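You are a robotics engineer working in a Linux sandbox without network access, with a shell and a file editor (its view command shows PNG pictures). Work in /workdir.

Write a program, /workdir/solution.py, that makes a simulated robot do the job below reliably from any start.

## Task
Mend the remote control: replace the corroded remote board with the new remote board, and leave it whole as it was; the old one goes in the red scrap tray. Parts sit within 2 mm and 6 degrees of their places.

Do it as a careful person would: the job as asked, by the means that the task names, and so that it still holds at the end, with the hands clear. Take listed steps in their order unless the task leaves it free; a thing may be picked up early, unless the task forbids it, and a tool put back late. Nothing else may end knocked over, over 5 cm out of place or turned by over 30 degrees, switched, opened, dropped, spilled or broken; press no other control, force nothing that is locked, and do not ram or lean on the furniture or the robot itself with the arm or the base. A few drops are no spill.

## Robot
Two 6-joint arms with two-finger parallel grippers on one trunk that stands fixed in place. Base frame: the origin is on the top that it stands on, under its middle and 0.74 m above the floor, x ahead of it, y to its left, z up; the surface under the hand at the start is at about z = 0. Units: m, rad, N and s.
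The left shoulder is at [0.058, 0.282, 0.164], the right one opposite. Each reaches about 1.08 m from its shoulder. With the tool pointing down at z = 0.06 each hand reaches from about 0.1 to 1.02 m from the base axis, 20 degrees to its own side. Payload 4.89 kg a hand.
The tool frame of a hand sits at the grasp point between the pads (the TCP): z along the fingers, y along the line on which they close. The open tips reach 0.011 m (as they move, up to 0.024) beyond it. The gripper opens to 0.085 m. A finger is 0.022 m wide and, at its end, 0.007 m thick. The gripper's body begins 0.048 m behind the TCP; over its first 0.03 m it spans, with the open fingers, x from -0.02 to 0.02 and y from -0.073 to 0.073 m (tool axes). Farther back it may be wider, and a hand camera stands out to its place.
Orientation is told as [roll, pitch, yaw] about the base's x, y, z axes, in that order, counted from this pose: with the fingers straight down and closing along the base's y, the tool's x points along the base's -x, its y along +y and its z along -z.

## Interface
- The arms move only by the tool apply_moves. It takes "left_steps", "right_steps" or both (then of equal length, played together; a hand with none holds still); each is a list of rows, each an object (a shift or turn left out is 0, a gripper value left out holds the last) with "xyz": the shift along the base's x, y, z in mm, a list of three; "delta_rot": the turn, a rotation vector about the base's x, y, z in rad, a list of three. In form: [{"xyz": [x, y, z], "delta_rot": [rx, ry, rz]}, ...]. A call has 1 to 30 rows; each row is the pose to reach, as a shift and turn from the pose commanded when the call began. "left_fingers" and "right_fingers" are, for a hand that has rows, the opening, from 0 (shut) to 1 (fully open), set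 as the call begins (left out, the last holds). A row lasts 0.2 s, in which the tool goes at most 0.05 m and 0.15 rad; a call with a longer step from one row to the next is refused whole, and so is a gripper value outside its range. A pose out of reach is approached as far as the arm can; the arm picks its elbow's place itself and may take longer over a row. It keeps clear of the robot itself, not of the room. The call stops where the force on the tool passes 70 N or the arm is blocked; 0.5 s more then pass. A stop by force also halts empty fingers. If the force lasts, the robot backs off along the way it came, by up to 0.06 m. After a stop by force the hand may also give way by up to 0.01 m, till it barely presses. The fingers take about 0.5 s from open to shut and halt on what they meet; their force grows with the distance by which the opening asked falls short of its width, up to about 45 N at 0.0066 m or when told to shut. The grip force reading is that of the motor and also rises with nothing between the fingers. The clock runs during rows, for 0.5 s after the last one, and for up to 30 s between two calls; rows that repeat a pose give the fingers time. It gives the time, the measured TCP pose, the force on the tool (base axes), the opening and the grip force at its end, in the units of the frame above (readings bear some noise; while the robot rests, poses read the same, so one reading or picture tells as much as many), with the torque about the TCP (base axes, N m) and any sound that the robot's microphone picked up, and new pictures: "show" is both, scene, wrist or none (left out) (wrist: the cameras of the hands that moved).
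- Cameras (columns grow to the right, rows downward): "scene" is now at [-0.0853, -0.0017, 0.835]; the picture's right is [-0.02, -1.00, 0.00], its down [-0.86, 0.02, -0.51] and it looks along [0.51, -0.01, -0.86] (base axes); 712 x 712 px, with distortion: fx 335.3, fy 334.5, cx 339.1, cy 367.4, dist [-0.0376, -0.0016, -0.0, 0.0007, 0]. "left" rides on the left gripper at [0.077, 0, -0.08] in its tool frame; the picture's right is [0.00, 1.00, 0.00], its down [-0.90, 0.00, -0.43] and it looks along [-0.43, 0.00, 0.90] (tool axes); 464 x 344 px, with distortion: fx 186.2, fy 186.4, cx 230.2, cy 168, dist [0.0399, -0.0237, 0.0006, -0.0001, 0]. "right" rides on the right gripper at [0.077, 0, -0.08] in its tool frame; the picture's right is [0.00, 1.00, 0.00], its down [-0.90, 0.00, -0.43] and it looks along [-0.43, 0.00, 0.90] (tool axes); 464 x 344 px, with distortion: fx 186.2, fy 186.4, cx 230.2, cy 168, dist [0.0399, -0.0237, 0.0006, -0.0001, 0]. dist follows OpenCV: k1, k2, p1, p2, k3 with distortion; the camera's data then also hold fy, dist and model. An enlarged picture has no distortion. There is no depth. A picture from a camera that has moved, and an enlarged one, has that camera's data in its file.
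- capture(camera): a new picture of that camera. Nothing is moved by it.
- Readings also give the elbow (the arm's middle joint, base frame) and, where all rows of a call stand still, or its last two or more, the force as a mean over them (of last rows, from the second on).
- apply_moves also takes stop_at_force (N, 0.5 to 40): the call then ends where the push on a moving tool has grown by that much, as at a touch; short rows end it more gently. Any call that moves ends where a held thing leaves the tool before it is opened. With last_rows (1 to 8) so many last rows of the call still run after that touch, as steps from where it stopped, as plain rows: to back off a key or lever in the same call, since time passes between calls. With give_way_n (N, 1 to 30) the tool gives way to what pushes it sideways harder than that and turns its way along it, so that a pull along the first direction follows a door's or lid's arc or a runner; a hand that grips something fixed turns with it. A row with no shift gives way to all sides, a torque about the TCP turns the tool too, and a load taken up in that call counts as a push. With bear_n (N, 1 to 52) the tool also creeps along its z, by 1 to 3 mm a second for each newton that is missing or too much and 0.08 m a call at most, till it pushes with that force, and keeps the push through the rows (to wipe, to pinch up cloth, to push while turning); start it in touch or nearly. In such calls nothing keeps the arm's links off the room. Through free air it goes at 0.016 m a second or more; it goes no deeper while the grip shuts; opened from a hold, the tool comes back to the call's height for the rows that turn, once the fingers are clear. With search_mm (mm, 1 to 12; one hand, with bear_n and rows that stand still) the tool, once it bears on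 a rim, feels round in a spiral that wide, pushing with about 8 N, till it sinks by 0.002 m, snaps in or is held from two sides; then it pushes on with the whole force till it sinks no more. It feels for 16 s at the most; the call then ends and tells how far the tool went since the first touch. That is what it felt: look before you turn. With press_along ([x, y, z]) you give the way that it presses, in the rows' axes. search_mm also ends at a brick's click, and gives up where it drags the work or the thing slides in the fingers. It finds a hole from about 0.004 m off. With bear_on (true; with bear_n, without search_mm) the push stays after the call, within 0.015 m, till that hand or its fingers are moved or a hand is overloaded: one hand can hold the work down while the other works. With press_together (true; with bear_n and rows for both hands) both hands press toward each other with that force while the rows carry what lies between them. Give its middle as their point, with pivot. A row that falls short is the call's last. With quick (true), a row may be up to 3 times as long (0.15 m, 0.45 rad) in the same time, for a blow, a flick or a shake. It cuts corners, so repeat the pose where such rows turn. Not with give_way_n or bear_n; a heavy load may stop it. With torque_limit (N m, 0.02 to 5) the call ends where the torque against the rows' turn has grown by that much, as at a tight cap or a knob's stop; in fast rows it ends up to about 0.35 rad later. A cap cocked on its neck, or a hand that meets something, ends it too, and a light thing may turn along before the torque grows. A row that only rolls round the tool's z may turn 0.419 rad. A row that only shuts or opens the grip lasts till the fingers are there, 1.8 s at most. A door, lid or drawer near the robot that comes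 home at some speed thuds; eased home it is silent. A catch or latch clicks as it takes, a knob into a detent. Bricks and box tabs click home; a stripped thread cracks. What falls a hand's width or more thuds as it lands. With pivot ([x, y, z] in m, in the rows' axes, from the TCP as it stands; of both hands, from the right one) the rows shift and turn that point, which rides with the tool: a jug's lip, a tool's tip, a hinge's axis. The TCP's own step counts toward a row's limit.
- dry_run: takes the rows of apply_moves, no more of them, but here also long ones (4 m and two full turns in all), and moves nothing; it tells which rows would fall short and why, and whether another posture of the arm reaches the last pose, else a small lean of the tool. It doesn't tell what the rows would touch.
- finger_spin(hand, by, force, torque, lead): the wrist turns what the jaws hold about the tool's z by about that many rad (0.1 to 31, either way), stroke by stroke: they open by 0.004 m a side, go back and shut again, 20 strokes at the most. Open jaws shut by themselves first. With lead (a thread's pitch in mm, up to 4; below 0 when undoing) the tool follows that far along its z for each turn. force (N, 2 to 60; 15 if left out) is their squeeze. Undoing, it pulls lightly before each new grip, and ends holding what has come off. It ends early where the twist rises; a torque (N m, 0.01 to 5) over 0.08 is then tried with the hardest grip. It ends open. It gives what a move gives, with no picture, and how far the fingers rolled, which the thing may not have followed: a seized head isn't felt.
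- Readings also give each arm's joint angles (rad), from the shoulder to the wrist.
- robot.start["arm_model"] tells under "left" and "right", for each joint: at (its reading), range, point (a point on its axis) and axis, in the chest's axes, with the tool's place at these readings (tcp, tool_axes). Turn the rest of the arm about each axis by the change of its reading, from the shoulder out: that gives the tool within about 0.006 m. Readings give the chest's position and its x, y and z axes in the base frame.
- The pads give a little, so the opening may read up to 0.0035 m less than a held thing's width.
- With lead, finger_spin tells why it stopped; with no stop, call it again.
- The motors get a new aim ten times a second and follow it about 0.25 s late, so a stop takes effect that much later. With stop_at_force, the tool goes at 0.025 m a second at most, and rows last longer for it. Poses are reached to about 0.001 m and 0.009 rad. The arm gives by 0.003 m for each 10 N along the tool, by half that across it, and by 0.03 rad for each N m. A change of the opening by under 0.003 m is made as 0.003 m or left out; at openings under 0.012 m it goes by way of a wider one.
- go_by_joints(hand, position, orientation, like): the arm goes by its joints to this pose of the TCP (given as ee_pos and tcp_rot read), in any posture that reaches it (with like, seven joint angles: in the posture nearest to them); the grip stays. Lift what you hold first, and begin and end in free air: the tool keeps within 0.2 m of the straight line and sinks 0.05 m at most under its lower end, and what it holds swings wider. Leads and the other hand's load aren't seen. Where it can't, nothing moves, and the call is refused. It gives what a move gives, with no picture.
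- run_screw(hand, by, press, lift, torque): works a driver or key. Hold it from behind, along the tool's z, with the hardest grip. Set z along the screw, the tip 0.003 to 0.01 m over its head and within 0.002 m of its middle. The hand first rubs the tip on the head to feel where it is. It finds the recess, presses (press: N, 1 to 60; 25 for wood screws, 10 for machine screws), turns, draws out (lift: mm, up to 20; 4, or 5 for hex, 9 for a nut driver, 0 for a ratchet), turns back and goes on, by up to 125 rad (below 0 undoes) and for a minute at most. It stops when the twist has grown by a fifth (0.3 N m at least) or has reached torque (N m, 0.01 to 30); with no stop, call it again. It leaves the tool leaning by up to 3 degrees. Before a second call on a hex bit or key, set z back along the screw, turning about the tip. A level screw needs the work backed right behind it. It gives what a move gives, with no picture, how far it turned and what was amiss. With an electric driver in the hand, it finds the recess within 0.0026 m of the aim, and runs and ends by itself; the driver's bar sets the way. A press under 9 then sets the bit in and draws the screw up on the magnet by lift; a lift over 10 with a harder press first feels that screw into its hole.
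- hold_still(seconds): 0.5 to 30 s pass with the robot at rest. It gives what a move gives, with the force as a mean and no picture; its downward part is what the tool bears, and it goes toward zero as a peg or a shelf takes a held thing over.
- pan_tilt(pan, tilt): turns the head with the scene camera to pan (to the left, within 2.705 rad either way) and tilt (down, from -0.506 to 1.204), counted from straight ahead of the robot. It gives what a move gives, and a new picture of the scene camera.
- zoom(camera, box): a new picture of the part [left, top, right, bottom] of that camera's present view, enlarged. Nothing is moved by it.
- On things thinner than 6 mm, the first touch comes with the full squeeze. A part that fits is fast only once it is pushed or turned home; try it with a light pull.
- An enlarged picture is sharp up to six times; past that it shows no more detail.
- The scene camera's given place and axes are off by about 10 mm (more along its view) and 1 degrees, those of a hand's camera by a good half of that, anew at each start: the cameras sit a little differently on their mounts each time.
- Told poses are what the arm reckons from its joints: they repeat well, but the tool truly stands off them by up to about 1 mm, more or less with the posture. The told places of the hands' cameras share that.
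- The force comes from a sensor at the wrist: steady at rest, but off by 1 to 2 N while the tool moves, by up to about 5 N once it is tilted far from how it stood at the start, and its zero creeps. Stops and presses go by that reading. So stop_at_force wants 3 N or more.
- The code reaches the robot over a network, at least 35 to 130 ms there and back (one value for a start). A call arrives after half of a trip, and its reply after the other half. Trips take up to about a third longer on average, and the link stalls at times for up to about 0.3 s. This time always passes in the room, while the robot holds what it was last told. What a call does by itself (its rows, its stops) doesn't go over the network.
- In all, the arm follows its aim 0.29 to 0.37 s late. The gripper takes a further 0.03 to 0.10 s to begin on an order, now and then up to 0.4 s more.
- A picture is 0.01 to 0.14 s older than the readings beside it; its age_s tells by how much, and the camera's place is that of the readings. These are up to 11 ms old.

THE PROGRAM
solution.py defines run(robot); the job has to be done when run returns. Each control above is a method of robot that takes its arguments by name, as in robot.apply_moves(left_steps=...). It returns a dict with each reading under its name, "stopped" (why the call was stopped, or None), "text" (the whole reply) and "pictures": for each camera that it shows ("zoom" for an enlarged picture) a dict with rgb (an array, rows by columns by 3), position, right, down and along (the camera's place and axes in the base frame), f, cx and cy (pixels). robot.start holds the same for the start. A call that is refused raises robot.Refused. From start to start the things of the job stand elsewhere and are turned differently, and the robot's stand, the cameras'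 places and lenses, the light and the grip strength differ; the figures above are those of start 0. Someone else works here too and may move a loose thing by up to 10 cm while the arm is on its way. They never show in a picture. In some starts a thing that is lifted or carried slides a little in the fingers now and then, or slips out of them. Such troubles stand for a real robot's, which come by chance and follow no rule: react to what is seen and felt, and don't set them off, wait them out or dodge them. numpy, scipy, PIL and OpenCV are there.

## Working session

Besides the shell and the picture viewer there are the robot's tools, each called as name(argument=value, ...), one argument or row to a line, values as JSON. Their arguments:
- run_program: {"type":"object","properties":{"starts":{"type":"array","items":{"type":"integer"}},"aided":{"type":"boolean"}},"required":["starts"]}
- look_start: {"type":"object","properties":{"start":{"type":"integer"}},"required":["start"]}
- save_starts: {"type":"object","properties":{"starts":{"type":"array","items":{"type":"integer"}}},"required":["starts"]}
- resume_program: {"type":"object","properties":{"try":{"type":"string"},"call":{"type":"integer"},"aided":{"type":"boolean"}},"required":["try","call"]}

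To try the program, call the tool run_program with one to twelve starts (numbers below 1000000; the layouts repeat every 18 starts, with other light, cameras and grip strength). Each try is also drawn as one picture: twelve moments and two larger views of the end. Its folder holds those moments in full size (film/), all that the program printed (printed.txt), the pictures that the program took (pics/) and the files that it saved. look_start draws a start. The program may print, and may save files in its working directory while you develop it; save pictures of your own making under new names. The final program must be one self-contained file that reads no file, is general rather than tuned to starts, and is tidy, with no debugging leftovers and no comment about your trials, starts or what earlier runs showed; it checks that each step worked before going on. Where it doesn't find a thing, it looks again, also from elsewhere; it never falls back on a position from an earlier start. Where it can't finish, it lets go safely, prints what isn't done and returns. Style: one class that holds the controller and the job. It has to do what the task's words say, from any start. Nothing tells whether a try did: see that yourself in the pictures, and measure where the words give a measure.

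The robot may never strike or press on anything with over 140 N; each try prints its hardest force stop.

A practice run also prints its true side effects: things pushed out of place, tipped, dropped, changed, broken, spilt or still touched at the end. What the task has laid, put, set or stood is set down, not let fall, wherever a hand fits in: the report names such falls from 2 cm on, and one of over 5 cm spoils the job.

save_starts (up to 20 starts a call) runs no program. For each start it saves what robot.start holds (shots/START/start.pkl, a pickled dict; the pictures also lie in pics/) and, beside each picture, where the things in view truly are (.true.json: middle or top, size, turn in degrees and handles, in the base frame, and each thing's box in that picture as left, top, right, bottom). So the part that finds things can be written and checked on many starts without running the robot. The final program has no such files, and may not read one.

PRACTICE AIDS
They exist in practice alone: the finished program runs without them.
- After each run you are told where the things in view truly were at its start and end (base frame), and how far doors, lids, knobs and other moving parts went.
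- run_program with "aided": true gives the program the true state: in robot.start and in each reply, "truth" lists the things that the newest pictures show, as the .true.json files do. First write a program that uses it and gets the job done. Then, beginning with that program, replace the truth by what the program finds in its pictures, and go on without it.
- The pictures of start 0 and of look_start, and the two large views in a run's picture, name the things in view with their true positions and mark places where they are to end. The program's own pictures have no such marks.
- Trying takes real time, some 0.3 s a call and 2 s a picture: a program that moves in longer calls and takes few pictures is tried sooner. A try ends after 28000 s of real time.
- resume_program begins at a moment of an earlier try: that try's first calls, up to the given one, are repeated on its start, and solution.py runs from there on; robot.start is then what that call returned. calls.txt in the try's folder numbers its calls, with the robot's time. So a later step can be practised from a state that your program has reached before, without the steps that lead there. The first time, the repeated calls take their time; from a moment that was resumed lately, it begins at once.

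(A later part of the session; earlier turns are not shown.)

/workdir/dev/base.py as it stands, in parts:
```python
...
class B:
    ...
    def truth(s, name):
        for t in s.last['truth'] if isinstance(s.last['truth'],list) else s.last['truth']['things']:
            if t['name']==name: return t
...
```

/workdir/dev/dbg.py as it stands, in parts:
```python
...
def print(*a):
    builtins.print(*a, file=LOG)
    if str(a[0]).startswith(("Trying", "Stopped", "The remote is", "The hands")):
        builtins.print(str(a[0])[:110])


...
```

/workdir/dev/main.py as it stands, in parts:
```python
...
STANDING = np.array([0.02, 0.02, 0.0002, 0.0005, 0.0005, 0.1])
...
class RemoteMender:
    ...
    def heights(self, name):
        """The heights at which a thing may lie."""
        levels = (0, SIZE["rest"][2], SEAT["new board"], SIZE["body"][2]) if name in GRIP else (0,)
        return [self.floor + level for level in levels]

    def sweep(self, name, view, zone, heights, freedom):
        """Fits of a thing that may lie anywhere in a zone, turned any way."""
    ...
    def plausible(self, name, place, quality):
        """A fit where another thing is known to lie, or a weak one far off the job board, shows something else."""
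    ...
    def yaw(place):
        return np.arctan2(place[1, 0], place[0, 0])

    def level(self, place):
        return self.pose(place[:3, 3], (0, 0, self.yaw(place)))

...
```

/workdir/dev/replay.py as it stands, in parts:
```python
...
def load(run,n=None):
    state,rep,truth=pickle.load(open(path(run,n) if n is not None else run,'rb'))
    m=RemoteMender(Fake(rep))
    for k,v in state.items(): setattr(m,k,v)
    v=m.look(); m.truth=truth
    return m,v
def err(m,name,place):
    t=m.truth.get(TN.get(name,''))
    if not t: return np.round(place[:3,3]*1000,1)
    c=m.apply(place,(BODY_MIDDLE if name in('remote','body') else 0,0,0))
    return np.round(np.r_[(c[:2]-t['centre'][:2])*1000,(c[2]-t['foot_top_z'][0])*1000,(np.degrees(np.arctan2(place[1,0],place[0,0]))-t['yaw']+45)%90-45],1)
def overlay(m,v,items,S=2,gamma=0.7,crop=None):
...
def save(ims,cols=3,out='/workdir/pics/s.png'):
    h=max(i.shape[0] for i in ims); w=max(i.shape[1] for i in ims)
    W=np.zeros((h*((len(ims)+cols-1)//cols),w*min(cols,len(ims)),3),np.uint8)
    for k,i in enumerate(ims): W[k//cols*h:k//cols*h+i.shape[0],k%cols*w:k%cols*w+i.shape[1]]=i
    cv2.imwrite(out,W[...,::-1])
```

```bash
cd /workdir; sed -n 420,820p dev/main.py
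```

```text
            self.move(self.hand, self.raised(self.aims[self.hand], 0.8 * MM))
        begun = self.aims[self.hand]
        self.command(self.hand, self.pose((far + 4 * MM) * ahead) @ begun, 0.02, stop_at_force=10)
        self.places[name] = self.pose((self.aims[self.hand] - begun)[:3, 3]) @ self.places[name]
        self.command(self.hand, self.pose(-3 * MM * ahead) @ self.aims[self.hand], 0.02)
        self.rise()

    def plan_push(self, name, edge, aside):
        """The best free push on an edge, so far aside of its middle: its cost, its start and its length along y."""
        place = self.lying(name)
        length, width, height = SIZE[name]
        turned = place @ self.pose(turn=(0, 0, edge * np.pi / 2))
        touched = turned @ self.pose((aside, -(width, length)[edge % 2] / 2, height))
        start = self.level(touched) @ self.pose((0, -11 * MM, 0))
        tips = self.apply(start, self.grid(26 * MM, 18 * MM))
        # Only the fingers' ends are straight; higher up, their backs would jam the part down.
        start[2, 3] = tips[:, 2] = max(self.relief(tips, name).max(), touched[2, 3] - 6 * MM)
        moving = np.vstack([tips, self.apply(place, self.grid(length, width - 6 * MM))])
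        overlaps, options = [], []
        for far in np.arange(0, 0.121, 0.01):
            shift = far * start[:3, 1]
            overlaps.append(np.sum(self.relief(moving + shift, name) > moving[:, 2] + 3 * MM))
            if overlaps[-1] > overlaps[0] + 1:
                break
            end = self.on_floor(self.pose(shift) @ place)
            grips = self.roomy_grips(name, end, BY_KEYS if name == "keypad" else GRIP[name])
            options.append((far + 1 / (1 + len(grips)) ** 2 if grips and far else 1 - far, far, end))
        cost, far, end = min(options, key=COST)
        useless = far == 0 or start[2, 3] > touched[2, 3] - MM
        reached = self.in_reach(self.tool_at(self.facing(end, self.heading()), width))
        return cost + 4 * useless + 2 * (not reached) + 10 * abs(aside), start, far

    def set_down(self, place):
        self.carry(self.raised(place, 24 * MM))
        self.lower(place)

    def lower(self, place):
        self.look()
        self.approach(self.hand, self.tool_for(self.raised(place, 6 * MM)))
        self.feel(self.tool_for(self.raised(place, -3 * MM)))
        self.let_go()

    def put_down(self):
        """Lower the load on to whatever lies under it, and leave it there."""
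        self.feel(self.raised(self.tool(self.hand), -0.08), speed=0.012)
        self.let_go()

    def let_go(self):
        if self.held:
            self.places[self.held], self.held = self.held_pose(), None
        self.set_fingers(self.hand, self.grip.width + FINGER_ROOM)
        self.rise()

    def gripping(self):
        if self.reply[f"{self.hand}_grip_force"] < 3:
            self.stay(self.hand)
        return self.reply[f"{self.hand}_grip_force"] >= 3

    def tips_on(self, hold):
        """Where the fingertips are, in the frame of a part that is held so."""
        return self.apply(inv(hold), (0, 0, self.tip_reach(self.opening(self.hand))))

    def check_grip(self):
        if not self.gripping():
            name, self.held = self.held, None
            self.places[name] = self.on_floor(self.held_pose())
            raise InterruptedError(f"the {name} slipped out of the fingers")

    def free_spot(self, name):
        """A place for the held part. The best rest is spared for the keypad, which needs one most."""
        spared = None if name == "keypad" else self.ranked_spots("keypad", None)[0][1]
        return self.first_in_reach([place for place, _ in self.ranked_spots(name, spared)[:40]])

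    def ranked_spots(self, name, spared):
        """Places for a part, each with its rest if it has one; roomy ones near the remote come first."""
        board, body = self.places["job board"], self.places["body"]
        height = 0 if name == "face plate" else SIZE["rest"][2]
        spots = [(self.places[key] @ self.pose((x * MM, 0, height)), key) for key in self.places
                 if self.kind(key) == "rest" and key != spared for x in (0, -8, 8, -14, 14, -20)]
        spots += [(board @ self.pose((x, y, 0)), None)
                  for x in np.arange(-0.22, 0.221, 0.02) for y in np.arange(-0.09, 0.091, 0.015)]
        outline = self.grid(*SIZE[name][:2])
        needed = np.vstack([outline, self.grid(0.06, SIZE[name][1] + 0.03)])

        def cost(spot):
            place, rest = spot
            room = min(self.distance_to(other, self.apply(place, needed)).min() - 12 * MM * (other == spared)
                       for other in set(self.places) - {"job board", name, rest})
            margin = -self.distance_to("job board", self.apply(place, outline)).max()
            tight = max(0, 12 * MM - room) + max(0, 6 * MM - margin)
            shift = norm((place - self.places[rest])[:2, 3]) if rest else 0.14
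            return 100 * tight + 5 * shift + norm((place - body)[:2, 3])

        return sorted(spots, key=cost)

    def first_in_reach(self, places):
        """The first of some places to which the arm can bring the held part."""
        reached = (place for place in places if self.in_reach(self.tool_for(self.raised(place, -3 * MM))))
        return next(reached, places[0])

    def in_reach(self, tool):
        shift, turn = self.way(self.aims[self.hand], tool)
        rows = [{"xyz": (shift / MM).tolist(), "delta_rot": turn.tolist()}]
        return "fall short" not in self.robot.dry_run(**{f"{self.hand}_steps": rows})["text"]

    def touch_face_plate(self, remote, doubt=9 * MM):
        """Rest the fingertips on the plate's margins, and tell their height."""
        opening = SIZE["keypad"][1]
        top = self.tool_at(self.raised(remote, SEAT["face plate"] + SIZE["face plate"][2]), opening)
        self.travel(self.raised(top, doubt + 7 * MM), opening=opening)
        self.approach(self.hand, self.raised(top, doubt))
        if not self.feel(self.raised(top, -doubt - 6 * MM)):
            raise InterruptedError("the fingers did not meet the face plate")
        return self.tool(self.hand)[2, 3] - self.tip_reach(self.opening(self.hand))

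    # ------------------------------------------------------------------ moving

    def side(self):
        return 1 if self.hand == "left" else -1

    def tool(self, hand):
        turn = Rotation.from_euler("xyz", self.reply[f"{hand}_tcp_rot"]).as_rotvec()
        return self.pose(self.reply[f"{hand}_ee_pos"], turn) @ FINGERS_DOWN

    def opening(self, hand):
        return self.reply[f"{hand}_gripper_width"]

    def held_pose(self):
        return self.tool(self.hand) @ self.in_hand

    def lift_since(self, start):
        return self.tool(self.hand)[2, 3] - start[2, 3]

    @staticmethod
    def tip_reach(opening):
        """How far the fingertips stand out past the TCP; they swing on links as they close."""
        return np.sqrt(0.057 ** 2 - (opening / 2 - 0.006) ** 2) - 0.033

    def tool_at(self, place, opening):
        """The tool pose that has the fingertips at a place, closing along its y."""
        return place @ self.pose((0, 0, self.tip_reach(opening))) @ FINGERS_DOWN

    def tool_for(self, place):
        """The tool pose that brings the held part to a place."""
        return place @ inv(self.in_hand)

    def command(self, hand, goal, speed, settle=1, **options):
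        """Send a hand straight to a pose; tells why it stopped, if it did.

        Rows count from the pose last commanded, which no reading tells, so it is kept track of here.
        """
        start = self.aims[hand]
        shift, turn = self.way(start, goal)
        count = int(max(norm(shift), 0.3 * norm(turn)) / (0.2 * speed)) + 1
        done = np.r_[np.arange(count + 1) / count, np.ones(settle)]
        for first in range(0, len(done) - 1, 30):
            options[f"{hand}_steps"] = [
                {"xyz": (shift * part / MM).tolist(), "delta_rot": (turn * part).tolist()}
                for part in done[first + 1:first + 31] - done[first]]
            self.reply = self.robot.apply_moves(**options)
            self.sounds += [word.strip(",.;") for line in self.reply["text"].splitlines()
                            if line.startswith("heard") for word in line.split()[1:]]
            if self.reply["stopped"]:
                break
        stop, tool = self.reply["stopped"] or "", self.tool(hand)
        error = self.vector(inv(goal) @ tool)
        if "row's line" in stop and norm(shift) > MM:
            part = (tool - start)[:3, 3] @ shift / (shift @ shift)
            self.aims[hand] = self.pose(start[:3, 3] + part * shift, part * turn)
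            self.aims[hand][:3, :3] = self.aims[hand][:3, :3] @ start[:3, :3]
        elif stop or norm(error[:3]) > 1.5 * MM:
            self.aims[hand] = tool
        else:
            self.aims[hand] = self.nudged(goal, error * (0.3 if norm(shift) > 0.02 else 0))
        return stop

    def met_on_way(self, hand, goal, speed, **options):
        """Move, watching over the load; if something in its way stopped the hand, tells how."""
        for _ in range(4):
            stop = self.command(hand, goal, speed, **options)
            if self.held and hand == self.hand:
                self.check_grip()
            if "left the tool" not in stop:
                break
        return stop

    def move(self, hand, goal, speed=0.18, **options):
        stop = self.met_on_way(hand, goal, speed, **options)
        if "passed its limit" in stop:
            raise RuntimeError("the hand ran hard into something")
        if stop:
            raise InterruptedError("the hand was stopped on its way")

    def stay(self, hand, rows=1, **options):
        self.command(hand, self.aims[hand], 1, rows - 1, **options)

    @staticmethod
    def fingers(hand, opening):
        return {f"{hand}_fingers": min(opening / FULL_OPENING, 1)}

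    def set_fingers(self, hand, opening):
        for _ in range(3):
            self.stay(hand, 4, **self.fingers(hand, opening))
            if not self.reply["stopped"]:
                break
        return self.opening(hand)

    def feel(self, goal, speed=0.004):
        """Creep toward a pose; tells whether something was touched on the way."""
        return bool(self.met_on_way(self.hand, goal, speed, stop_at_force=4))

    def approach(self, hand, goal):
        """Go slowly to a pose close to things, then ease out what the joints' dead band leaves."""
        unloaded = np.array(self.reply[f"{hand}_force"])
        self.move(hand, goal, 0.015, stop_at_force=7)
        for _ in range(4):
            if norm(self.reply[f"{hand}_force"] - unloaded) > 4:
                raise InterruptedError("the hand met something on its way")
            error = (self.tool(hand) - goal)[:3, 3]
            if np.abs(error).max() < 0.45 * MM:
                return
            self.aims[hand] = self.pose(0.5 * error * min(1, 3 * MM / norm(error))) @ self.aims[hand]
            self.move(hand, goal)
        if norm(error) > 3 * MM:
            raise InterruptedError("the hand cannot reach there")

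    def lowest_point(self, tool):
        points = [self.apply(tool, (0, 0, self.tip_reach(0)))]
        if self.held:
            points += list(self.apply(tool @ self.in_hand, self.corners(self.held)))
        return min(point[2] for point in points)

    def clear(self, tool):
        """The tool pose, raised if need be till the fingers and their load pass over everything."""
        height = self.floor + (CARRY_HEIGHT if self.held else LOOK_HEIGHT) - 3 * MM
        return self.raised(tool, max(0, height - self.lowest_point(tool)))

    def rise(self):
        for _ in range(3):
            aim = self.aims[self.hand]
            if self.clear(aim)[2, 3] - self.tool(self.hand)[2, 3] < 2 * MM:
                break
            self.met_on_way(self.hand, self.clear(aim), 0.04)

    def travel(self, goal, opening=FULL_OPENING):
        """Go to a pose over the top of everything; with a load slowly, the more so if it hangs low."""
        self.rise()
        above = self.clear(goal)
        if self.held:
            self.move(self.hand, above, 0.04 if self.tips_on(self.in_hand)[2] > self.grip.tips + 3 * MM else 0.1)
        else:
            self.move(self.hand, above, **self.fingers(self.hand, opening))
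        if above[2, 3] > goal[2, 3] + MM:
            self.move(self.hand, goal, 0.025, stop_at_force=7)

    def carry(self, place):
        self.travel(self.tool_for(place))

    def park(self, hand):
        """Take a hand up and out to its own side, clear of the work and of the head's view."""
        goal = self.pose((0.5, 0.42 if hand == "left" else -0.45, 0.34)) @ FINGERS_DOWN
        aim = self.aims[hand]
        if aim[2, 3] < 0.32:
            self.move(hand, self.raised(aim, min(0.34 - aim[2, 3], 0.15)))
        self.move(hand, goal)

    # ------------------------------------------------------------------ looking

    def calibrate(self):
        """Work out how the camera sits on the hand from views of the new board, then feel the height."""
        self.mount, self.calibrated = np.eye(4), False
        self.locate("new board")
        board, sights = self.level(self.places["new board"]), []
        for x, y, z, turn in ((30, 0, 45, 0), (20, 45, 65, 0.5), (-5, 35, 45, 1.5), (30, -50, 50, 0)):
            place = board @ self.pose(np.array([x, y * self.side(), z]) * MM, (0, 0, turn * self.side()))
            self.travel(self.tool_at(place, FULL_OPENING))
            view = self.look()
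            if not self.track("new board", view):
                raise InterruptedError("the new board is no longer where it was")
            sights.append((view, self.match(self.shapes["new board"], self.places["new board"], view, 2)))

        def mount(x):
            along_tool = inv(view.told)[:3, :3] @ view.tool[:3, :3]
            return self.pose(along_tool @ (x[0], x[1], 0), x[2:5])

        def misfit(x):
            return np.concatenate([
                self.misfit(found, self.nudged(board, x[5:]), seen, seen.told @ mount(x))
                for seen, found in sights])

        best = least_squares(misfit, np.zeros(11), loss="soft_l1", f_scale=0.3, x_scale=0.001)
        if np.percentile(np.abs(best.fun), 80) > 0.6:
            raise InterruptedError("the views of the new board disagree")
        self.mount, self.calibrated = mount(best.x), True
        self.places["new board"] = self.nudged(board, best.x[5:])
        self.measure_height()

    def measure_height(self):
        self.locate("remote", LOOSE)
        seen = self.places["remote"][2, 3]
        top = self.touch_face_plate(self.level(self.places["remote"]), doubt=26 * MM)
        self.rise()
        self.floor = top - SEAT["face plate"] - SIZE["face plate"][2]
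        view = self.look()
        view.pose = self.raised(view.pose, self.floor - seen)
        self.mount = inv(view.told) @ view.pose
        for name in ("remote", "new board"):
            self.places[name] = self.raised(self.places[name], self.floor - seen)
        if not self.refine("remote", view, LOOSE):
            raise InterruptedError("the remote is no longer where it was")

    def centre_camera(self):
        """The held face plate lies midway between the fingers, which tells the camera's sideways error."""
        view = self.look()
        if view.shows_hold:
            error = view.tool[:3, 1] * self.in_hand[1, 3]
            self.mount = inv(view.told) @ self.pose(-error) @ view.pose
            self.in_hand[1, 3] = 0

    def look(self):
        """A picture from the working hand; a held part's pose in the hand is measured anew in it."""
        self.stay(self.hand, show="wrist")
        view = self.view_of(self.reply["pictures"][self.hand], self.mount)
        view.tool, opening = self.tool(self.hand), self.opening(self.hand)
        half, tip = opening / 2, self.tip_reach(opening)
        for side in (np.array([1, 1, 1]), np.array([1, -1, 1])):
            view.boxes += [(view.tool, side * low, side * high) for low, high in (
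                ((-0.012, half - 0.001, tip - 0.04), (0.012, half + 0.009, tip + 0.001)),
                ((-0.014, half, tip - 0.06), (0.014, half + 0.027, tip - 0.024)),
                ((-0.02, 0.7 * half, -0.075), (0.02, 0.073, tip - 0.04)))]
        view.boxes.append((view.tool, (-0.038, -0.04, -0.075), (0.02, 0.04, -0.048)))
        if self.held:
            view.shows_hold = self.measure_hold(view)
            corner = SIZE[self.held] * (0.5, 0.5, 1) + (MM, MM, 0)
            view.boxes.append((self.held_pose(), corner * (-1, -1, 0), corner))
        return view

    def measure_hold(self, view):
        """Measure the held part's pose in the hand; tells whether its edges stood out well enough."""
        self.check_grip()
        shape, guess = self.shapes[self.held], self.held_pose()
        shapes, found = [shape], []
        if self.held == "keypad":
            # It is squashed evenly, and the fingers have either its sheet or its outer keys.
            shapes = [SimpleNamespace(**{**vars(shape), "points": shape.points * (1, squash, 1)})
                      for squash in self.opening(self.hand) / np.array([GRIP["keypad"].width, BY_KEYS.width])]
        for shape in shapes:
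            hits = self.find(shape, guess, view, (0.025, 0.002), [0], LOOSE)
            found += hits + self.find_leaning(shape, hits, view, (0.025, 0.002), [0])
        for place, quality in sorted(found, key=lambda hit: 10 * norm((hit[0] - guess)[:3, 3]) - hit[1]):
            hold = inv(view.tool) @ place
            _, aside, up = self.tips_on(hold)
            between_fingers = abs(aside) < 4 * MM and up < max(shape.points[..., 2].max(), 4 * MM)
            if quality > FAIR_FIT and between_fingers and abs(hold[1, 2]) < 0.2:
                self.in_hand = hold
                return True
        return False

    def locate(self, name, freedom=None):
        """Find a thing with the hand's camera; if it has moved, look again from over it. Gives the view."""
        for attempt in range(5):
            expected, view = self.places[name], self.look_at(name, attempt)
            if self.track(name, view, freedom):
                if norm((self.places[name] - expected)[:2, 3]) < 0.035 or attempt > 2:
                    return view
            elif attempt:
                self.search_from_above(name)
        raise RuntimeError(f"cannot find the {name}")

    def look_at(self, name, attempt=0):
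        """A picture from over a thing's place, or from beside it with a load; each attempt from higher up."""
        place = self.raised(self.on_floor(self.places[name]), 0.02 * (attempt + (not self.calibrated)))
        if self.held:
            beside = (SIZE[self.kind(name)][1] / 2 + 0.042) * (-1) ** attempt
            self.carry(place @ self.pose((0, beside, CARRY_HEIGHT)))
        else:
            self.travel(self.tool_at(place @ self.pose((0.02, 0, LOOK_HEIGHT)), FULL_OPENING))
        return self.look()

    def heading(self):
        return self.pose(turn=(0, 0, -self.side() * 1.2))

    def search_from_above(self, name):
        """Search the whole work zone, with the better camera first. Gives the view."""
        sources = [self.head_overviews, self.hand_overviews]
        for overviews in sources[::-1] if self.calibrated else sources:
            for view in overviews():
                found = self.sweep(name, view, WORK_ZONE, [np.mean(self.heights(name))], LOOSE)
                # From far off, even a weak sign of a lost thing is worth a closer look.
                if self.accept(name, found, WEAK_FIT if name in self.places else FAIR_FIT):
                    return view
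        raise RuntimeError(f"cannot find the {name}")

    def hand_overviews(self):
        for y in (0.0, 0.2, -0.2):
            self.travel(self.pose((0.3, y, 0.32)) @ FINGERS_DOWN)
            yield self.look()

    def head_overviews(self):
        """Enlarged pictures of the work zone, with the head turned a little further for each."""
        x0, x1, y0, y1 = WORK_ZONE
```

```bash
cd /workdir; sed -n 820,1200p dev/main.py
```

```text
        x0, x1, y0, y1 = WORK_ZONE
        self.park(self.hand)
        for pan in (0.0, 0.25, -0.25):
            self.reply = self.robot.pan_tilt(pan=pan, tilt=1.1)
            whole = self.view_of(self.reply["pictures"]["scene"])
            pixels = self.project(whole, np.array([(x, y, 0) for x in (x0, x1) for y in (y0, y1)]))
            box = np.clip(np.r_[pixels.min(0), pixels.max(0)], 0, min(whole.image.shape[:2]))
            yield self.view_of(self.robot.zoom(camera="scene", box=box.astype(int).tolist())["pictures"]["zoom"])

    def heights(self, name):
        """The heights at which a thing may lie."""
        levels = (0, SIZE["rest"][2], SEAT["new board"], SIZE["body"][2]) if name in GRIP else (0,)
        return [self.floor + level for level in levels]

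    def sweep(self, name, view, zone, heights, freedom):
        """Fits of a thing that may lie anywhere in a zone, turned any way."""
        x0, x1, y0, y1 = zone
        middle, span = ((x0 + x1) / 2, (y0 + y1) / 2), ((x1 - x0) / 2, (y1 - y0) / 2)
        kind = self.kind(name)
        cell = 5 * MM if kind == "job board" else 2 * MM
        half = np.pi if kind == "remote" else np.pi / 2
        turns = np.arange(-half, half, 4 * cell / SIZE[kind][0]) + self.yaw(self.places.get(name, np.eye(4)))
        found = [hit for z in heights
                 for hit in self.find(self.shapes[kind], self.pose((*middle, z)), view, span, turns, freedom, cell, 6)]
        return found + self.find_fallen(name, found, view)

    def track(self, name, view, freedom=None):
        """Find a thing about where it is thought to be; a loose one, if in doubt, also farther round."""
        if freedom is None:
            freedom = LOOSE if name in GRIP else STANDING
        guess, found = self.level(self.places[name]), []
        own = [] if freedom is STANDING else [guess[2, 3]]
        for z in own + self.heights(name):
            guess[2, 3] = z
            found += self.find(self.shapes[self.kind(name)], guess, view, (0.03, 0.03),
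                               np.arange(-3, 4) * 0.025, freedom)
            if max(map(QUALITY, found)) > GOOD_FIT:
                break
        found += self.find_fallen(name, found, view)
        if max(map(QUALITY, found)) < SURE_FIT and self.kind(name) != "rest":
            zone = np.repeat(guess[:2, 3], 2) + (-0.13, 0.13, -0.13, 0.13)
            found += self.sweep(name, view, zone, self.heights(name), freedom)
        return self.accept(name, found, FAIR_FIT)

    def find_fallen(self, name, found, view):
        """More fits of a loose part, which may have come to lean on something."""
        if name not in GRIP:
            return []
        return self.find_leaning(self.shapes[name], found, view, (0.032, 0.012), [-0.04, 0, 0.04])

    def find_leaning(self, shape, found, view, span, turns):
        """Where no fit so far is good, more fits that begin from the best one, tipped this way and that."""
        guess, quality = max(found, key=QUALITY)
        if quality > GOOD_FIT:
            return []
        tips = np.array([(0.2, 0, 0), (0.5, 0, 0), (0, 0.1, 0), (0, 0.25, 0), (0, 0.4, 0)])
        return [(place, quality - 0.04) for tip in (*tips, *-tips) for place, quality in self.find(
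            shape, guess @ self.pose(turn=tip), view, span, turns, LEANING, count=2)]

    def refine(self, name, view, freedom):
        """Measure a thing afresh that should not have moved; fails if it has."""
        shape, known = self.shapes[name], self.places[name]
        found = self.find(shape, known, view, (0.018, 0.004), [0], freedom) + [self.fit(shape, known, view, freedom)]
        best = max(found, key=QUALITY)
        return norm((best[0] - known)[:3, 3]) < 3 * MM and self.accept(name, [best], WEAK_FIT)

    def accept(self, name, found, needed):
        """Take the best plausible fit as the thing's place, if it is good enough."""
        place, quality = max((hit for hit in found if self.plausible(name, *hit)),
                             key=QUALITY, default=(None, 0))
        if quality < needed:
            return False
        if name == "body":
            for part in self.parts_in_body():
                self.places[part] = place @ inv(self.places["body"]) @ self.places[part]
        self.places[name] = place if name in ("remote", "body", "keypad") else self.facing(place, self.heading())
        return True

    def plausible(self, name, place, quality):
        """A fit where another thing is known to lie, or a weak one far off the job board, shows something else."""
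        if name == "body" and norm((place - self.places[name])[:2, 3]) > 0.01:
            under = self.relief(self.apply(place, self.grid(0.1, 0.03)), name, self.held, *self.parts_in_body())
            if under.max() > self.floor + MM:
                return False
        twin = self.places.get({"old board": "new board", "new board": "old board"}.get(name))
        if twin is not None and norm((place - twin)[:2, 3]) < 25 * MM:
            return quality > 0.75
        if "job board" in self.places and self.distance_to("job board", place[None, :3, 3])[0] > 0.02:
            return quality > 0.75
        return True

    # ------------------------------------------------------------------ fitting edges to pictures

    @staticmethod
    def view_of(picture, mount=np.eye(4)):
        told = np.eye(4)
        axes = np.column_stack([picture["right"], picture["down"], picture["along"]])
        told[:3, :3], told[:3, 3] = Rotation.from_matrix(axes).as_matrix(), picture["position"]
        return SimpleNamespace(
            told=told, pose=told @ mount, boxes=[], dist=picture.get("dist", np.zeros(5)),
            focal=np.array([picture["f"], picture.get("fy", picture["f"])]),
            centre=np.array([picture["cx"], picture["cy"]]),
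            image=cv2.GaussianBlur(picture["rgb"].astype(np.float32), (0, 0), 0.7))

    @staticmethod
    def project(view, points, camera=None):
        camera = view.pose if camera is None else camera
        local = (points - camera[:3, 3]) @ camera[:3, :3]
        x, y = (local[..., i] / np.maximum(local[..., 2], MM) for i in (0, 1))
        k1, k2, p1, p2, k3 = view.dist
        r2 = np.minimum(x * x + y * y, 3.0)
        gain = 1 + r2 * (k1 + r2 * (k2 + r2 * k3))
        bent = np.stack([x * gain + 2 * p1 * x * y + p2 * (r2 + 2 * x * x),
                         y * gain + 2 * p2 * x * y + p1 * (r2 + 2 * y * y)], -1)
        return bent * view.focal + view.centre

    @staticmethod
    def sample(image, pixels):
        return cv2.remap(image, pixels.astype(np.float32), None, cv2.INTER_LINEAR,
                         borderMode=cv2.BORDER_REPLICATE)

    def visible(self, view, points, pixels):
        """Which points lie in the picture and behind neither the gripper nor its load."""
        seen = ((pixels > 3) & (pixels < np.array(view.image.shape[1::-1]) - 4)).all(-1)
        for frame, low, high in view.boxes:
            eye = self.apply(inv(frame), view.pose[:3, 3])
            ray = self.apply(inv(frame), points) - eye + 1e-9
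            a, b = (low - eye) / ray, (high - eye) / ray
            enter, leave = np.minimum(a, b).max(-1), np.maximum(a, b).min(-1)
            seen &= (enter > leave) | (enter > 1) | (leave < 0)
        return seen

    def silhouette(self, shape, place, view):
        """Of the levels of each edge sample, the one that lies outermost as the camera sees it."""
        eye = self.apply(inv(place), view.pose[:3, 3])
        outward = np.cross(np.cross((0, 0, 1), shape.normals), shape.points[:, 0] - eye)
        outward *= np.sign((outward * shape.normals).sum(1))[:, None]
        level = np.einsum("nkj,nj->nk", shape.points, outward).argmax(1)
        return shape.points[np.arange(len(level)), level]

    def match(self, shape, place, view, reach):
        """For each edge sample, the likeliest edge in the picture within so many pixels across it."""
        points = self.silhouette(shape, place, view)
        pixels, along, out = (self.project(view, self.apply(place, points + 1e-4 * step))
                              for step in (0, np.cross((0, 0, 1), shape.normals), shape.normals))
        along = (along - pixels) / (norm(along - pixels, axis=1, keepdims=True) + 1e-12)
        across = along[:, ::-1] * (1, -1)
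        across *= np.sign((across * (out - pixels)).sum(1))[:, None]
        steps = np.arange(-reach - 1.5, reach + 1.6, 0.5)
        line = pixels[:, None] + across[:, None] * steps[:, None]
        colours = np.mean([self.sample(view.image, line + k * along[:, None]) for k in (-1, 0, 1)], 0)
        profile = np.einsum("nsj,nj->ns", colours, shape.cues)
        slope = profile[:, 4:] - profile[:, :-4]
        before, here, after, steps = slope[:, :-2], slope[:, 1:-1], slope[:, 2:], steps[3:-3]
        contrast = here / (colours[:, 3:-3].max(2) + 12)
        merit = np.minimum(contrast, 0.6) * np.exp(-0.5 * (steps / (0.8 * reach)) ** 2)
        merit *= (here >= before) & (here > after) & (contrast > 0.07)
        best = np.arange(len(points)), merit.argmax(1)
        offset = steps[best[1]] + 0.25 * ((before - after) / np.minimum(before - 2 * here + after, -1e-6))[best]
        seen = self.visible(view, self.apply(place, points), pixels)
        hit = seen & (merit[best] > 0)
        close = np.abs(offset) < np.clip(((out - pixels) * across).sum(1) * 11, 1.5, 2.4)
        return SimpleNamespace(
            points=points[hit], across=across[hit], pixels=(pixels + across * offset[:, None])[hit],
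            weights=np.minimum(contrast[best] / 0.25, 1)[hit], seen=seen, close=hit & close)

    def misfit(self, found, place, view, camera=None):
        pixels = self.project(view, self.apply(place, found.points), camera)
        return ((pixels - found.pixels) * found.across).sum(1)

    def fit(self, shape, guess, view, freedom):
        """Pull a model on to the picture's edges. Gives its pose and the share of edges that agree."""
        place = guess
        for reach in (6, 4, 3, 2, 2, 2):
            found = self.match(shape, place, view, reach)
            for _ in range(3):
                error = self.misfit(found, place, view)
                slopes = np.array([(self.misfit(found, self.nudged(place, step), view) - error) / 1e-5
                                   for step in np.eye(6) * 1e-5])
                weighted = slopes * found.weights / (1 + (4 * error / reach) ** 2) ** 2
                strayed = self.vector(inv(guess) @ place)
                place = self.nudged(place, -np.linalg.solve(
                    weighted @ slopes.T + np.diag(freedom ** -2), weighted @ error + strayed / freedom ** 2))
        found = self.match(shape, place, view, 2.5)
        shares = [found.close[group].sum() / max(found.seen[group].sum(), 0.25 * group.sum()) for group in shape.groups]
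        return place, 0.5 * (min(shares) + np.mean(shares))

    def find(self, shape, around, view, span, turns, freedom, cell=MM, count=3):
        """Slide and turn a model in the plane of a pose, and fit it where it agrees best."""
        height = shape.points[:, 0, 2].mean()
        margin = int(norm(shape.points[..., :2], axis=-1).max() / cell * 1.25) + 2
        nx, ny = (int(half / cell) for half in span)
        x, y = np.meshgrid(*(np.arange(-n - margin, n + margin + 1) * cell for n in (nx, ny)))
        plane = self.apply(around, np.dstack([x, y, np.full_like(x, height)]))
        pixels = self.project(view, plane)
        flat = cv2.GaussianBlur(self.sample(view.image, pixels), (0, 0), 0.8)
        slopes = np.array(np.gradient(flat, axis=(1, 0))) / (flat.max(2, keepdims=True) + 12)
        slopes *= self.visible(view, plane, pixels)[..., None]
        fields = {}
        for cue in map(tuple, np.unique(shape.cues, axis=0)):
            slope = slopes @ np.float32(cue)
            fields[cue] = slope / np.sqrt((slope ** 2).sum(0) + 0.04 ** 2)
        eye = self.apply(inv(around), view.pose[:3, 3])
        some = np.linspace(0, len(shape.cues) - 1, min(len(shape.cues), 130)).astype(int)
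        best = np.full((2 * ny + 1, 2 * nx + 1), -np.inf, np.float32)
        best_turn = np.zeros_like(best)
        for turn in turns:
            turned = self.pose(turn=(0, 0, turn))
            rays = self.apply(turned, self.silhouette(shape, around @ turned, view)[some]) - eye
            cells = (eye + rays * (height - eye[2]) / rays[:, 2:])[:, :2] / cell + margin
            cells = np.clip(np.round(cells).astype(int), 0, 2 * margin)
            normals = np.float32(self.apply(turned, shape.normals[some]))
            score = np.zeros_like(best)
            for (i, j), normal, cue in zip(cells, normals, shape.cues[some]):
                window = fields[tuple(cue)][:, j:j + 2 * ny + 1, i:i + 2 * nx + 1]
                score += normal[0] * window[0] + normal[1] * window[1]
            best_turn[score > best] = turn
            best = np.maximum(best, score)
        peaks = np.argwhere(best >= cv2.dilate(best, np.ones((7, 7))))
        peaks = peaks[np.argsort(-best[tuple(peaks.T)])][:count]
        guesses = [around @ self.pose(((i - nx) * cell, (j - ny) * cell, 0), (0, 0, best_turn[j, i]))
                   for j, i in peaks]
        return sorted((self.fit(shape, guess, view, freedom) for guess in guesses), key=QUALITY, reverse=True)

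    # ------------------------------------------------------------------ models of the things (mm)

    @staticmethod
    def contour(cue, size, levels, counts, radius=0.0, centre=(0, 0), outer=True):
        """Edge samples round a rounded rectangle, at levels given as (height, inset).

        counts tells how many lie on each end, on each side and on each corner.
        """
        half = np.array(size) / 2 - radius
        samples = []
        for quarter in range(4):
            angle = quarter * np.pi / 2
            normal = np.array([np.cos(angle), np.sin(angle)])
            out, along = normal * half, normal[::-1] * (-1, 1) * half
            count = counts[quarter % 2]
            samples += [(out + along * ((2 * k + 1) / count - 1), normal) for k in range(count)]
            arc = [angle + (k + 0.5) / counts[2] * np.pi / 2 for k in range(counts[2])]
            samples += [(out + along, np.array([np.cos(a), np.sin(a)])) for a in arc]
        return [([(*(centre + point + normal * (radius - inset)), z) for z, inset in (levels * 4)[:4]],
                 (*normal, 0), CUES[cue], outer) for point, normal in samples]

    def build_shapes(self):
        contour = self.contour
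        grid = [(14.5 * i, 12.5 * j) for i in range(-3, 4) for j in (-1, 0, 1)]

        def pattern(cue, size, z):
            return [s for centre in grid for s in contour(cue, size, [(z, 0)], (2, 2, 0), 0, centre, False)]

        def pin_holes(z):
            return [s for x in (-57.5, 57.5)
                    for s in contour("hole", (3.6, 3.6), [(z, 0)], (0, 0, 2), 1.8, (x, 0))]

        def keys(low, top):
            colours = {"red": grid[2], "green": grid[-3], "yellow": grid[-2], "blue": grid[-1]}
            return [s for cue, centre in colours.items() for s in contour(
                cue, (6.7, 6.4), [(top - 2, 0), (low, 0), (top, 2)], (2, 2, 0), 1.5, centre, False)]

        def rim(z):
            return contour("pale", (142.8, 50), [(z + 11.9, 0), (z + 9, 0)], (12, 40, 3), 5.6)

        def board(name, pads):
            return contour(name, (130, 38), [(1.6, 0)], (12, 36, 0), 2) + pattern(pads, (8.15, 7.45), 1.7)

        shell = contour("black", (184.6, 50), [(13, 0), (1.2, 0), (0, 1.2)], (16, 55, 3), 6.3, (20, 0))
        cover = contour("black", (39.3, 50), [(22.5, 0), (25.6, 1.3), (27, 4.5), (1.2, 0)], (10, 8, 2), 6.3, (92.6, 0))
        wall = contour("hole", (176.2, 36), [(13, 0)], (12, 0, 0), 0, (20, 0))
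        shell = [s for s in shell + wall if s[0][0][0] < 60]
        cover = [s for s in cover if s[0][0][0] > 82]
        shapes = {
            "job board": contour("blue", (600, 240), [(0, 0)], (20, 45, 0), 12),
            "scrap tray": contour("red", (170, 85), [(17.5, 0), (0, 2)], (14, 28, 3), 8),
            "rest": contour("black", (100, 20), [(7, 0), (8, 1), (1, 0)], (8, 24, 0), 1.5),
            "body": shell + cover,
            "remote": rim(13) + cover + keys(24.9, 30),
            "face plate": rim(0) + pattern("hole", (8.7, 8), 11.9),
            "keypad": contour("pale", (130, 38.1), [(2, 0), (0, 0)], (12, 36, 0), 1.5) + pin_holes(2) + keys(2, 10),
            "old board": board("old board", "pad on brown"),
            "new board": board("new board", "pad on green")}
        for name, samples in shapes.items():
            points, normals, cues, outer = map(np.array, zip(*samples))
            ends = np.abs(normals[:, 0]) > 0.3
            groups = [group for group in (outer & ends, outer & ~ends, ~outer) if group.any()]
            shapes[name] = SimpleNamespace(points=points * MM, normals=normals, cues=cues, groups=groups)
        return shapes

    # ------------------------------------------------------------------ geometry

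    @staticmethod
    def kind(name):
        return "rest" if name.startswith("rest") else name

    @staticmethod
    def pose(shift=(0, 0, 0), turn=(0, 0, 0)):
        matrix = np.eye(4)
        matrix[:3, :3], matrix[:3, 3] = Rotation.from_rotvec(turn).as_matrix(), shift
        return matrix

    @staticmethod
    def vector(place):
        return np.r_[place[:3, 3], Rotation.from_matrix(place[:3, :3]).as_rotvec()]

    @staticmethod
    def way(start, goal):
        """The shift and the turn from one pose to another, in the base's axes."""
        return (goal - start)[:3, 3], Rotation.from_matrix(goal[:3, :3] @ start[:3, :3].T).as_rotvec()

    @staticmethod
    def apply(place, points):
        return np.asarray(points) @ place[:3, :3].T + place[:3, 3]

    def nudged(self, place, step):
        return place @ self.pose(step[:3], step[3:])

    def raised(self, place, height):
        return self.pose((0, 0, height)) @ place

    @staticmethod
    def yaw(place):
        return np.arctan2(place[1, 0], place[0, 0])

    def level(self, place):
        return self.pose(place[:3, 3], (0, 0, self.yaw(place)))

    def on_floor(self, place):
        return self.raised(self.level(place), self.floor - place[2, 3])

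    def facing(self, place, other):
        """A symmetric thing's pose, turned half round if it then points more nearly like another."""
        return place if place[:3, 0] @ other[:3, 0] >= 0 else place @ self.pose(turn=(0, 0, np.pi))

    @staticmethod
    def corners(name):
        return np.array([SIZE[name] * (x, y, 0) for x in (-0.5, 0.5) for y in (-0.5, 0.5)])

    @staticmethod
    def grid(length, width):
        return np.array([(x * length, y * width, 0) for x in np.linspace(-0.5, 0.5, 15)
                         for y in np.linspace(-0.5, 0.5, 7)])

    def footprint(self, name):
        return self.apply(self.places[name], self.grid(*SIZE[name][:2]))

    def relief(self, points, *without):
        """The height of what is known to lie under each point, some things left out."""
        top = self.floor - JOB_BOARD_THICKNESS * (self.distance_to("job board", points) > 4 * MM)
        for name in set(self.places) - {*without, "job board"}:
            place, outside = self.places[name], self.distance_to(name, points)
            local = self.apply(inv(place), points)
            local[:, 2] = KEYS_HEIGHT if name == "keypad" else SIZE[self.kind(name)][2]
            if name == "scrap tray":
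                local[outside < -6 * MM, 2] = TRAY_FLOOR
            if name == "body":
                front = local[:, 0] < SIZE["face plate"][0] / 2
                ribs = (outside < -9.5 * MM) & ((local[:, 0] + 5 * MM) % RIB_PITCH < 10 * MM)
                local[front, 2] = np.where(ribs, SEAT["new board"], SEAT["face plate"])[front]
            top = np.where(outside < 0, np.maximum(top, self.apply(place, local)[:, 2]), top)
        return top

    def distance_to(self, name, points):
        """How far points lie outside a thing's outline, seen from above; below 0 inside it."""
        middle = (BODY_MIDDLE if name in ("remote", "body") else 0, 0)
        local = self.apply(inv(self.level(self.places[name])), points)[:, :2] - middle
        return (np.abs(local) - SIZE[self.kind(name)][:2] / 2).max(1)


def run(robot):
    RemoteMender(robot).mend()
```

```bash
cd /workdir; cat dev/dbg.py; cat dev/replay.py; cat dev/pl.py; cat dev/mkjob.sh; cat dev/show.py
```

```text
# ======================= debug wrapper =======================
np.set_printoptions(suppress=True, linewidth=200)
import builtins
LOG = open("log.txt", "w", buffering=1)


def print(*a):
    builtins.print(*a, file=LOG)
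    if str(a[0]).startswith(("Trying", "Stopped", "The remote is", "The hands")):
        builtins.print(str(a[0])[:110])


TN = {"remote": "remote body", "body": "remote body", "face plate": "face plate", "keypad": "rubber keypad",
      "old board": "corroded remote board", "new board": "new remote board", "scrap tray": "scrap tray", "job board": "job board"}


class Spy:
    def __init__(self, robot):
        self._r = robot
        self.start = robot.start
        self.Refused = robot.Refused
        self.n = 0
        self.truth = {t["name"]: t for t in robot.start.get("truth", [])}
        self.tt = {k: 0 for k in self.truth}

    def __getattr__(self, name):
        f = getattr(self._r, name)

        def call(**kw):
            rep = f(**kw)
            self.n += 1
            for t in rep.get("truth", None) or []:
                self.truth[t["name"]] = t
                self.tt[t["name"]] = self.n
            if kw.get("show"):
                self.last_shown, self.shown_n = rep, self.n
            extra = [l for l in rep["text"].split("\n") if l.startswith("heard") or l.startswith("stopped")]
            if name == "apply_moves":
                h = "left" if "left_steps" in kw else "right"
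                opts = {k: (round(float(v), 3) if isinstance(v, float) else v) for k, v in kw.items() if "steps" not in k}
                print(f"  #{self.n} {rep['time_s']:.0f}s {h[0]} n{len(kw[h + '_steps'])} {rep[h + '_ee_pos']} {rep[h + '_tcp_rot']} F{rep[h + '_force']} w{rep[h + '_gripper_width']} g{rep[h + '_grip_force']} {opts or ''} {[e[:70] for e in extra] or ''}")
            else:
                print(f"  #{self.n} {name} {extra or ''}")
            return rep
        return call


class Dbg(RemoteMender):
    def err(self, name, place):
        t = self.robot.truth.get(TN.get(name, ""))
        v = self.vector(place)
        txt = f"{name} at {np.round(v[:3] * 1000, 1)} yaw {np.degrees(np.arctan2(place[1, 0], place[0, 0])):.1f} tilt {np.degrees(np.arccos(min(1, place[2, 2]))):.1f}"
        if t and "centre" in t:
            c = self.apply(place, (BODY_MIDDLE if name in ("remote", "body") else 0, 0, 0))
            e = (c[:2] - t["centre"][:2]) * 1000
            dy = (np.degrees(np.arctan2(place[1, 0], place[0, 0])) - t["yaw"] + 45) % 90 - 45
            txt += f" | ERR xy {np.round(e, 1)} z {(c[2] - t['foot_top_z'][0]) * 1000:.1f} yaw {dy:.1f} (tilt {t['tilt']}, age {self.robot.n - self.robot.tt[t['name']]})"
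        return txt

    def accept(self, name, found, needed):
        ok = super().accept(name, found, needed)
        if not needed:
            return ok
        qs = [round(float(q), 2) for _, q in found][:4]
        print(" ACCEPT" if ok else " REJECT", qs, self.err(name, self.places[name] if ok else max(found, key=lambda h: h[1])[0]) if found else name)
        return ok

    def measure_hold(self, view):
        name = self.held
        ok = super().measure_hold(view)
        print(" HOLD" if ok else " NOHOLD", np.round(self.vector(self.in_hand @ FINGERS_DOWN) * 1000, 1), self.err(name, self.held_pose()))
        return ok

    def look(self, *a, **k):
        import pickle, copy
        state = copy.deepcopy({k: getattr(self, k) for k in ("places", "held", "in_hand", "mount", "floor", "hand", "aims", "calibrated")})
        try:
            return super().look(*a, **k)
        finally:
            rep = self.robot.last_shown
            pickle.dump((state, rep, dict(self.robot.truth)), open(f"look{self.robot.shown_n:03d}.pkl", "wb"))

    def make_room(self, name):
        n = self.robot.n
        super().make_room(name)
        if self.robot.n > n:
            print("Trying: MADE ROOM")

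    def persist(self, what, step):
        print("=====", what)
        super().persist(what, step)
        if what.startswith("calib"):
            print(" MOUNT", np.round(self.vector(self.mount) * 1000, 1), "floor", round(self.floor * 1000, 2))
            for n, p in self.places.items():
                print("   ", self.err(n, p))


def run(robot):
    Dbg(Spy(robot)).mend()
import sys,pickle,glob,copy; sys.path.insert(0,'/workdir/dev')
from main import *
np.set_printoptions(suppress=True, linewidth=200)
TN = {"remote": "remote body", "body": "remote body", "face plate": "face plate", "keypad": "rubber keypad",
      "old board": "corroded remote board", "new board": "new remote board", "scrap tray": "scrap tray", "job board": "job board"}
class Fake:
    def __init__(s,rep): s.start=rep
    def apply_moves(s,**k): return s.start
def path(run,n): return glob.glob(f'/workdir/runs/{run[0]:03d}_start{run[1]}/look{n:03d}.pkl')[0]
def load(run,n=None):
    state,rep,truth=pickle.load(open(path(run,n) if n is not None else run,'rb'))
    m=RemoteMender(Fake(rep))
    for k,v in state.items(): setattr(m,k,v)
    v=m.look(); m.truth=truth
    return m,v
def err(m,name,place):
    t=m.truth.get(TN.get(name,''))
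    if not t: return np.round(place[:3,3]*1000,1)
    c=m.apply(place,(BODY_MIDDLE if name in('remote','body') else 0,0,0))
    return np.round(np.r_[(c[:2]-t['centre'][:2])*1000,(c[2]-t['foot_top_z'][0])*1000,(np.degrees(np.arctan2(place[1,0],place[0,0]))-t['yaw']+45)%90-45],1)
def overlay(m,v,items,S=2,gamma=0.7,crop=None):
    im=cv2.resize(np.clip(255*(v.image/255)**gamma,0,255).astype(np.uint8),None,fx=S,fy=S,interpolation=cv2.INTER_CUBIC)
    for name,place in items:
        sh=m.shapes[m.kind(name)]
        f=m.match(sh,place,v,2); px=m.project(v,m.apply(place,m.silhouette(sh,place,v)))
        for p,se,cl in zip(px,f.seen,f.close):
            cv2.circle(im,tuple(np.round((p+0.5)*S-0.5).astype(int)),1,(0,255,0) if cl else (255,0,0) if se else (255,255,0),-1)
    if crop: im=im[crop[1]*S:crop[3]*S,crop[0]*S:crop[2]*S]
    return im
def save(ims,cols=3,out='/workdir/pics/s.png'):
    h=max(i.shape[0] for i in ims); w=max(i.shape[1] for i in ims)
    W=np.zeros((h*((len(ims)+cols-1)//cols),w*min(cols,len(ims)),3),np.uint8)
    for k,i in enumerate(ims): W[k//cols*h:k//cols*h+i.shape[0],k%cols*w:k%cols*w+i.shape[1]]=i
    cv2.imwrite(out,W[...,::-1])
s=open('/workdir/dev/main.py').read()
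def rep(a,b,n=1):
    global s
    assert s.count(a)==n,(a,s.count(a))
    s=s.replace(a,b)
def between(a,b,new):
    global s
    assert s.count(a)==1,(a,s.count(a))
    i=s.index(a); j=s.index(b,i); s=s[:i]+new+s[j:]
def done():
    open('/workdir/dev/main.py','w').write(s)
    open('/workdir/solution.py','w').write(s+open('/workdir/dev/dbg.py').read())
    compile(s,'main','exec')
#!/bin/bash
cd /workdir; (cat dev/main.py dev/dbg.py; echo "SEED=$1; CHANCE=$2; PART=$3"; cat ${4:-dev/dropjob.py}) | sed 's/builtins.print(str(a\[0\])\[:110\])/builtins.print("[" + " ".join(str(a[0]).split(":")[-1].split()[-4:]) + "]", end=" ") if "slipped" not in str(a[0]) else 0/' > solution.py
import sys,glob,cv2,numpy as np,re,pickle
ims=[]; TN=('face plate','rubber keypad','corroded remote board','new remote board','remote body')
for a in sys.argv[1:]:
    r,s,n=map(int,a.split(','))
    fs=sorted(glob.glob(f'/workdir/runs/{r:03d}_start{s}/look*.pkl'))
    f=[f for f in fs if int(re.search(r'look(\d+)',f).group(1))>=n]
    f=f[0] if f else fs[-1]
    st,rep,tr=pickle.load(open(f,'rb'))
    im=rep['pictures'][st['hand']]['rgb'][...,::-1]
    print(f,[(k,t['centre'],t['tilt']) for k,t in tr.items() if 'centre' in t and 2<t.get('tilt',0) and k in TN])
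    ims.append(cv2.resize(im,None,fx=1.15,fy=1.15,interpolation=cv2.INTER_CUBIC))
while len(ims)%3 and len(ims)>3: ims.append(ims[0]*0)
cv2.imwrite('/workdir/pics/s.png',np.vstack([np.hstack(ims[i:i+3]) for i in range(0,len(ims),3)]))
```

```bash
cd /workdir; cat > /tmp/a.py <<'E'
exec(open('/workdir/dev/replay.py').read())
ims=[]
for run,n in (((67,22),86),((67,22),105),((67,30),93),((67,30),113)):
    m,v=load(run,n)
    t=m.truth['remote body']
    print(run,n,t['centre'],t['yaw'], 'belief',err(m,'body',m.places['body']))
    guess=m.level(m.places['body'])
    zone = np.repeat(guess[:2, 3], 2) + (-0.13, 0.13, -0.13, 0.13)
    f=m.sweep('body',v,zone,m.heights('body'),STANDING)
    for p,q in f: print('   ',round(q,2),err(m,'body',p), round(np.degrees(m.yaw(p))), m.plausible('body',p,q))
    ims.append(overlay(m,v,[('body',m.places['body']),('body',f[0][0])],S=1 if 0 else 2))
save(ims,2)
E
python3 /tmp/a.py
```

```text
(67, 22) 86 [0.24, 0.082, 0.02] -91.0 belief [ 82.6 -36.9   0.8   7.6]
    0.32 [ -2.6 -80.7   0.2  -0.3] -91 False
    0.27 [ -7.4 -65.5   0.2  -2.7] -94 True
    0.24 [ -2.1 -62.    0.2  -0.3] -91 True
    0.22 [ -1.9 -49.6   0.2  -0.3] -91 True
    0.21 [ -1.6 -38.    0.2  -0.3] -91 True
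    0.16 [ -1.1 -17.    0.2  -0.3] -91 True
(67, 22) 105 [0.24, 0.082, 0.02] -91.0 belief [ 82.6 -36.9   0.8   7.6]
    0.38 [ -1.  -25.2   0.2  -0.3] -91 False
    0.34 [ 131.9 -170.5    0.2    4.4] -87 False
    0.3 [ -1.8 -65.    0.2  -0.2] -91 False
    0.26 [ -2.2 -80.9   0.2  -0.2] -91 False
    0.22 [ -1.5 -49.9   0.2  -0.3] -91 False
    0.2 [ -1.3 -38.1   0.2  -0.3] -91 False
(67, 30) 93 [0.332, -0.054, 0.02] -66.0 belief [ 33.4 -54.1  -0.1  14.1]
    0.42 [ 101.6 -169.5   -0.2  -19.3] -85 False
    0.33 [ 20.7 -47.6  -0.2   0.1] -66 True
    0.32 [ 100.7 -158.1   -0.2  -19.2] -85 False
    0.31 [ 27.3 -62.3  -0.2   0.1] -66 True
    0.25 [ 102.6 -180.8   -0.2  -19.2] -85 False
    0.23 [ 16.1 -37.2  -0.2   0.3] -66 True
(67, 30) 113 [0.332, -0.054, 0.02] -66.0 belief [ 33.4 -54.1  -0.1  14.1]
    0.33 [ 101.7 -169.1   -0.1  -19.3] -85 False
    0.32 [ 100.8 -157.4   -0.2  -19.2] -85 False
    0.31 [ 21.1 -47.7  -0.2   0.2] -66 False
    0.29 [ 27.7 -62.5  -0.2   0.1] -66 True
    0.24 [ 13.3 -30.3  -0.2   0.4] -66 False
    0.23 [ 102.7 -180.5   -0.2  -19.2] -85 False
```

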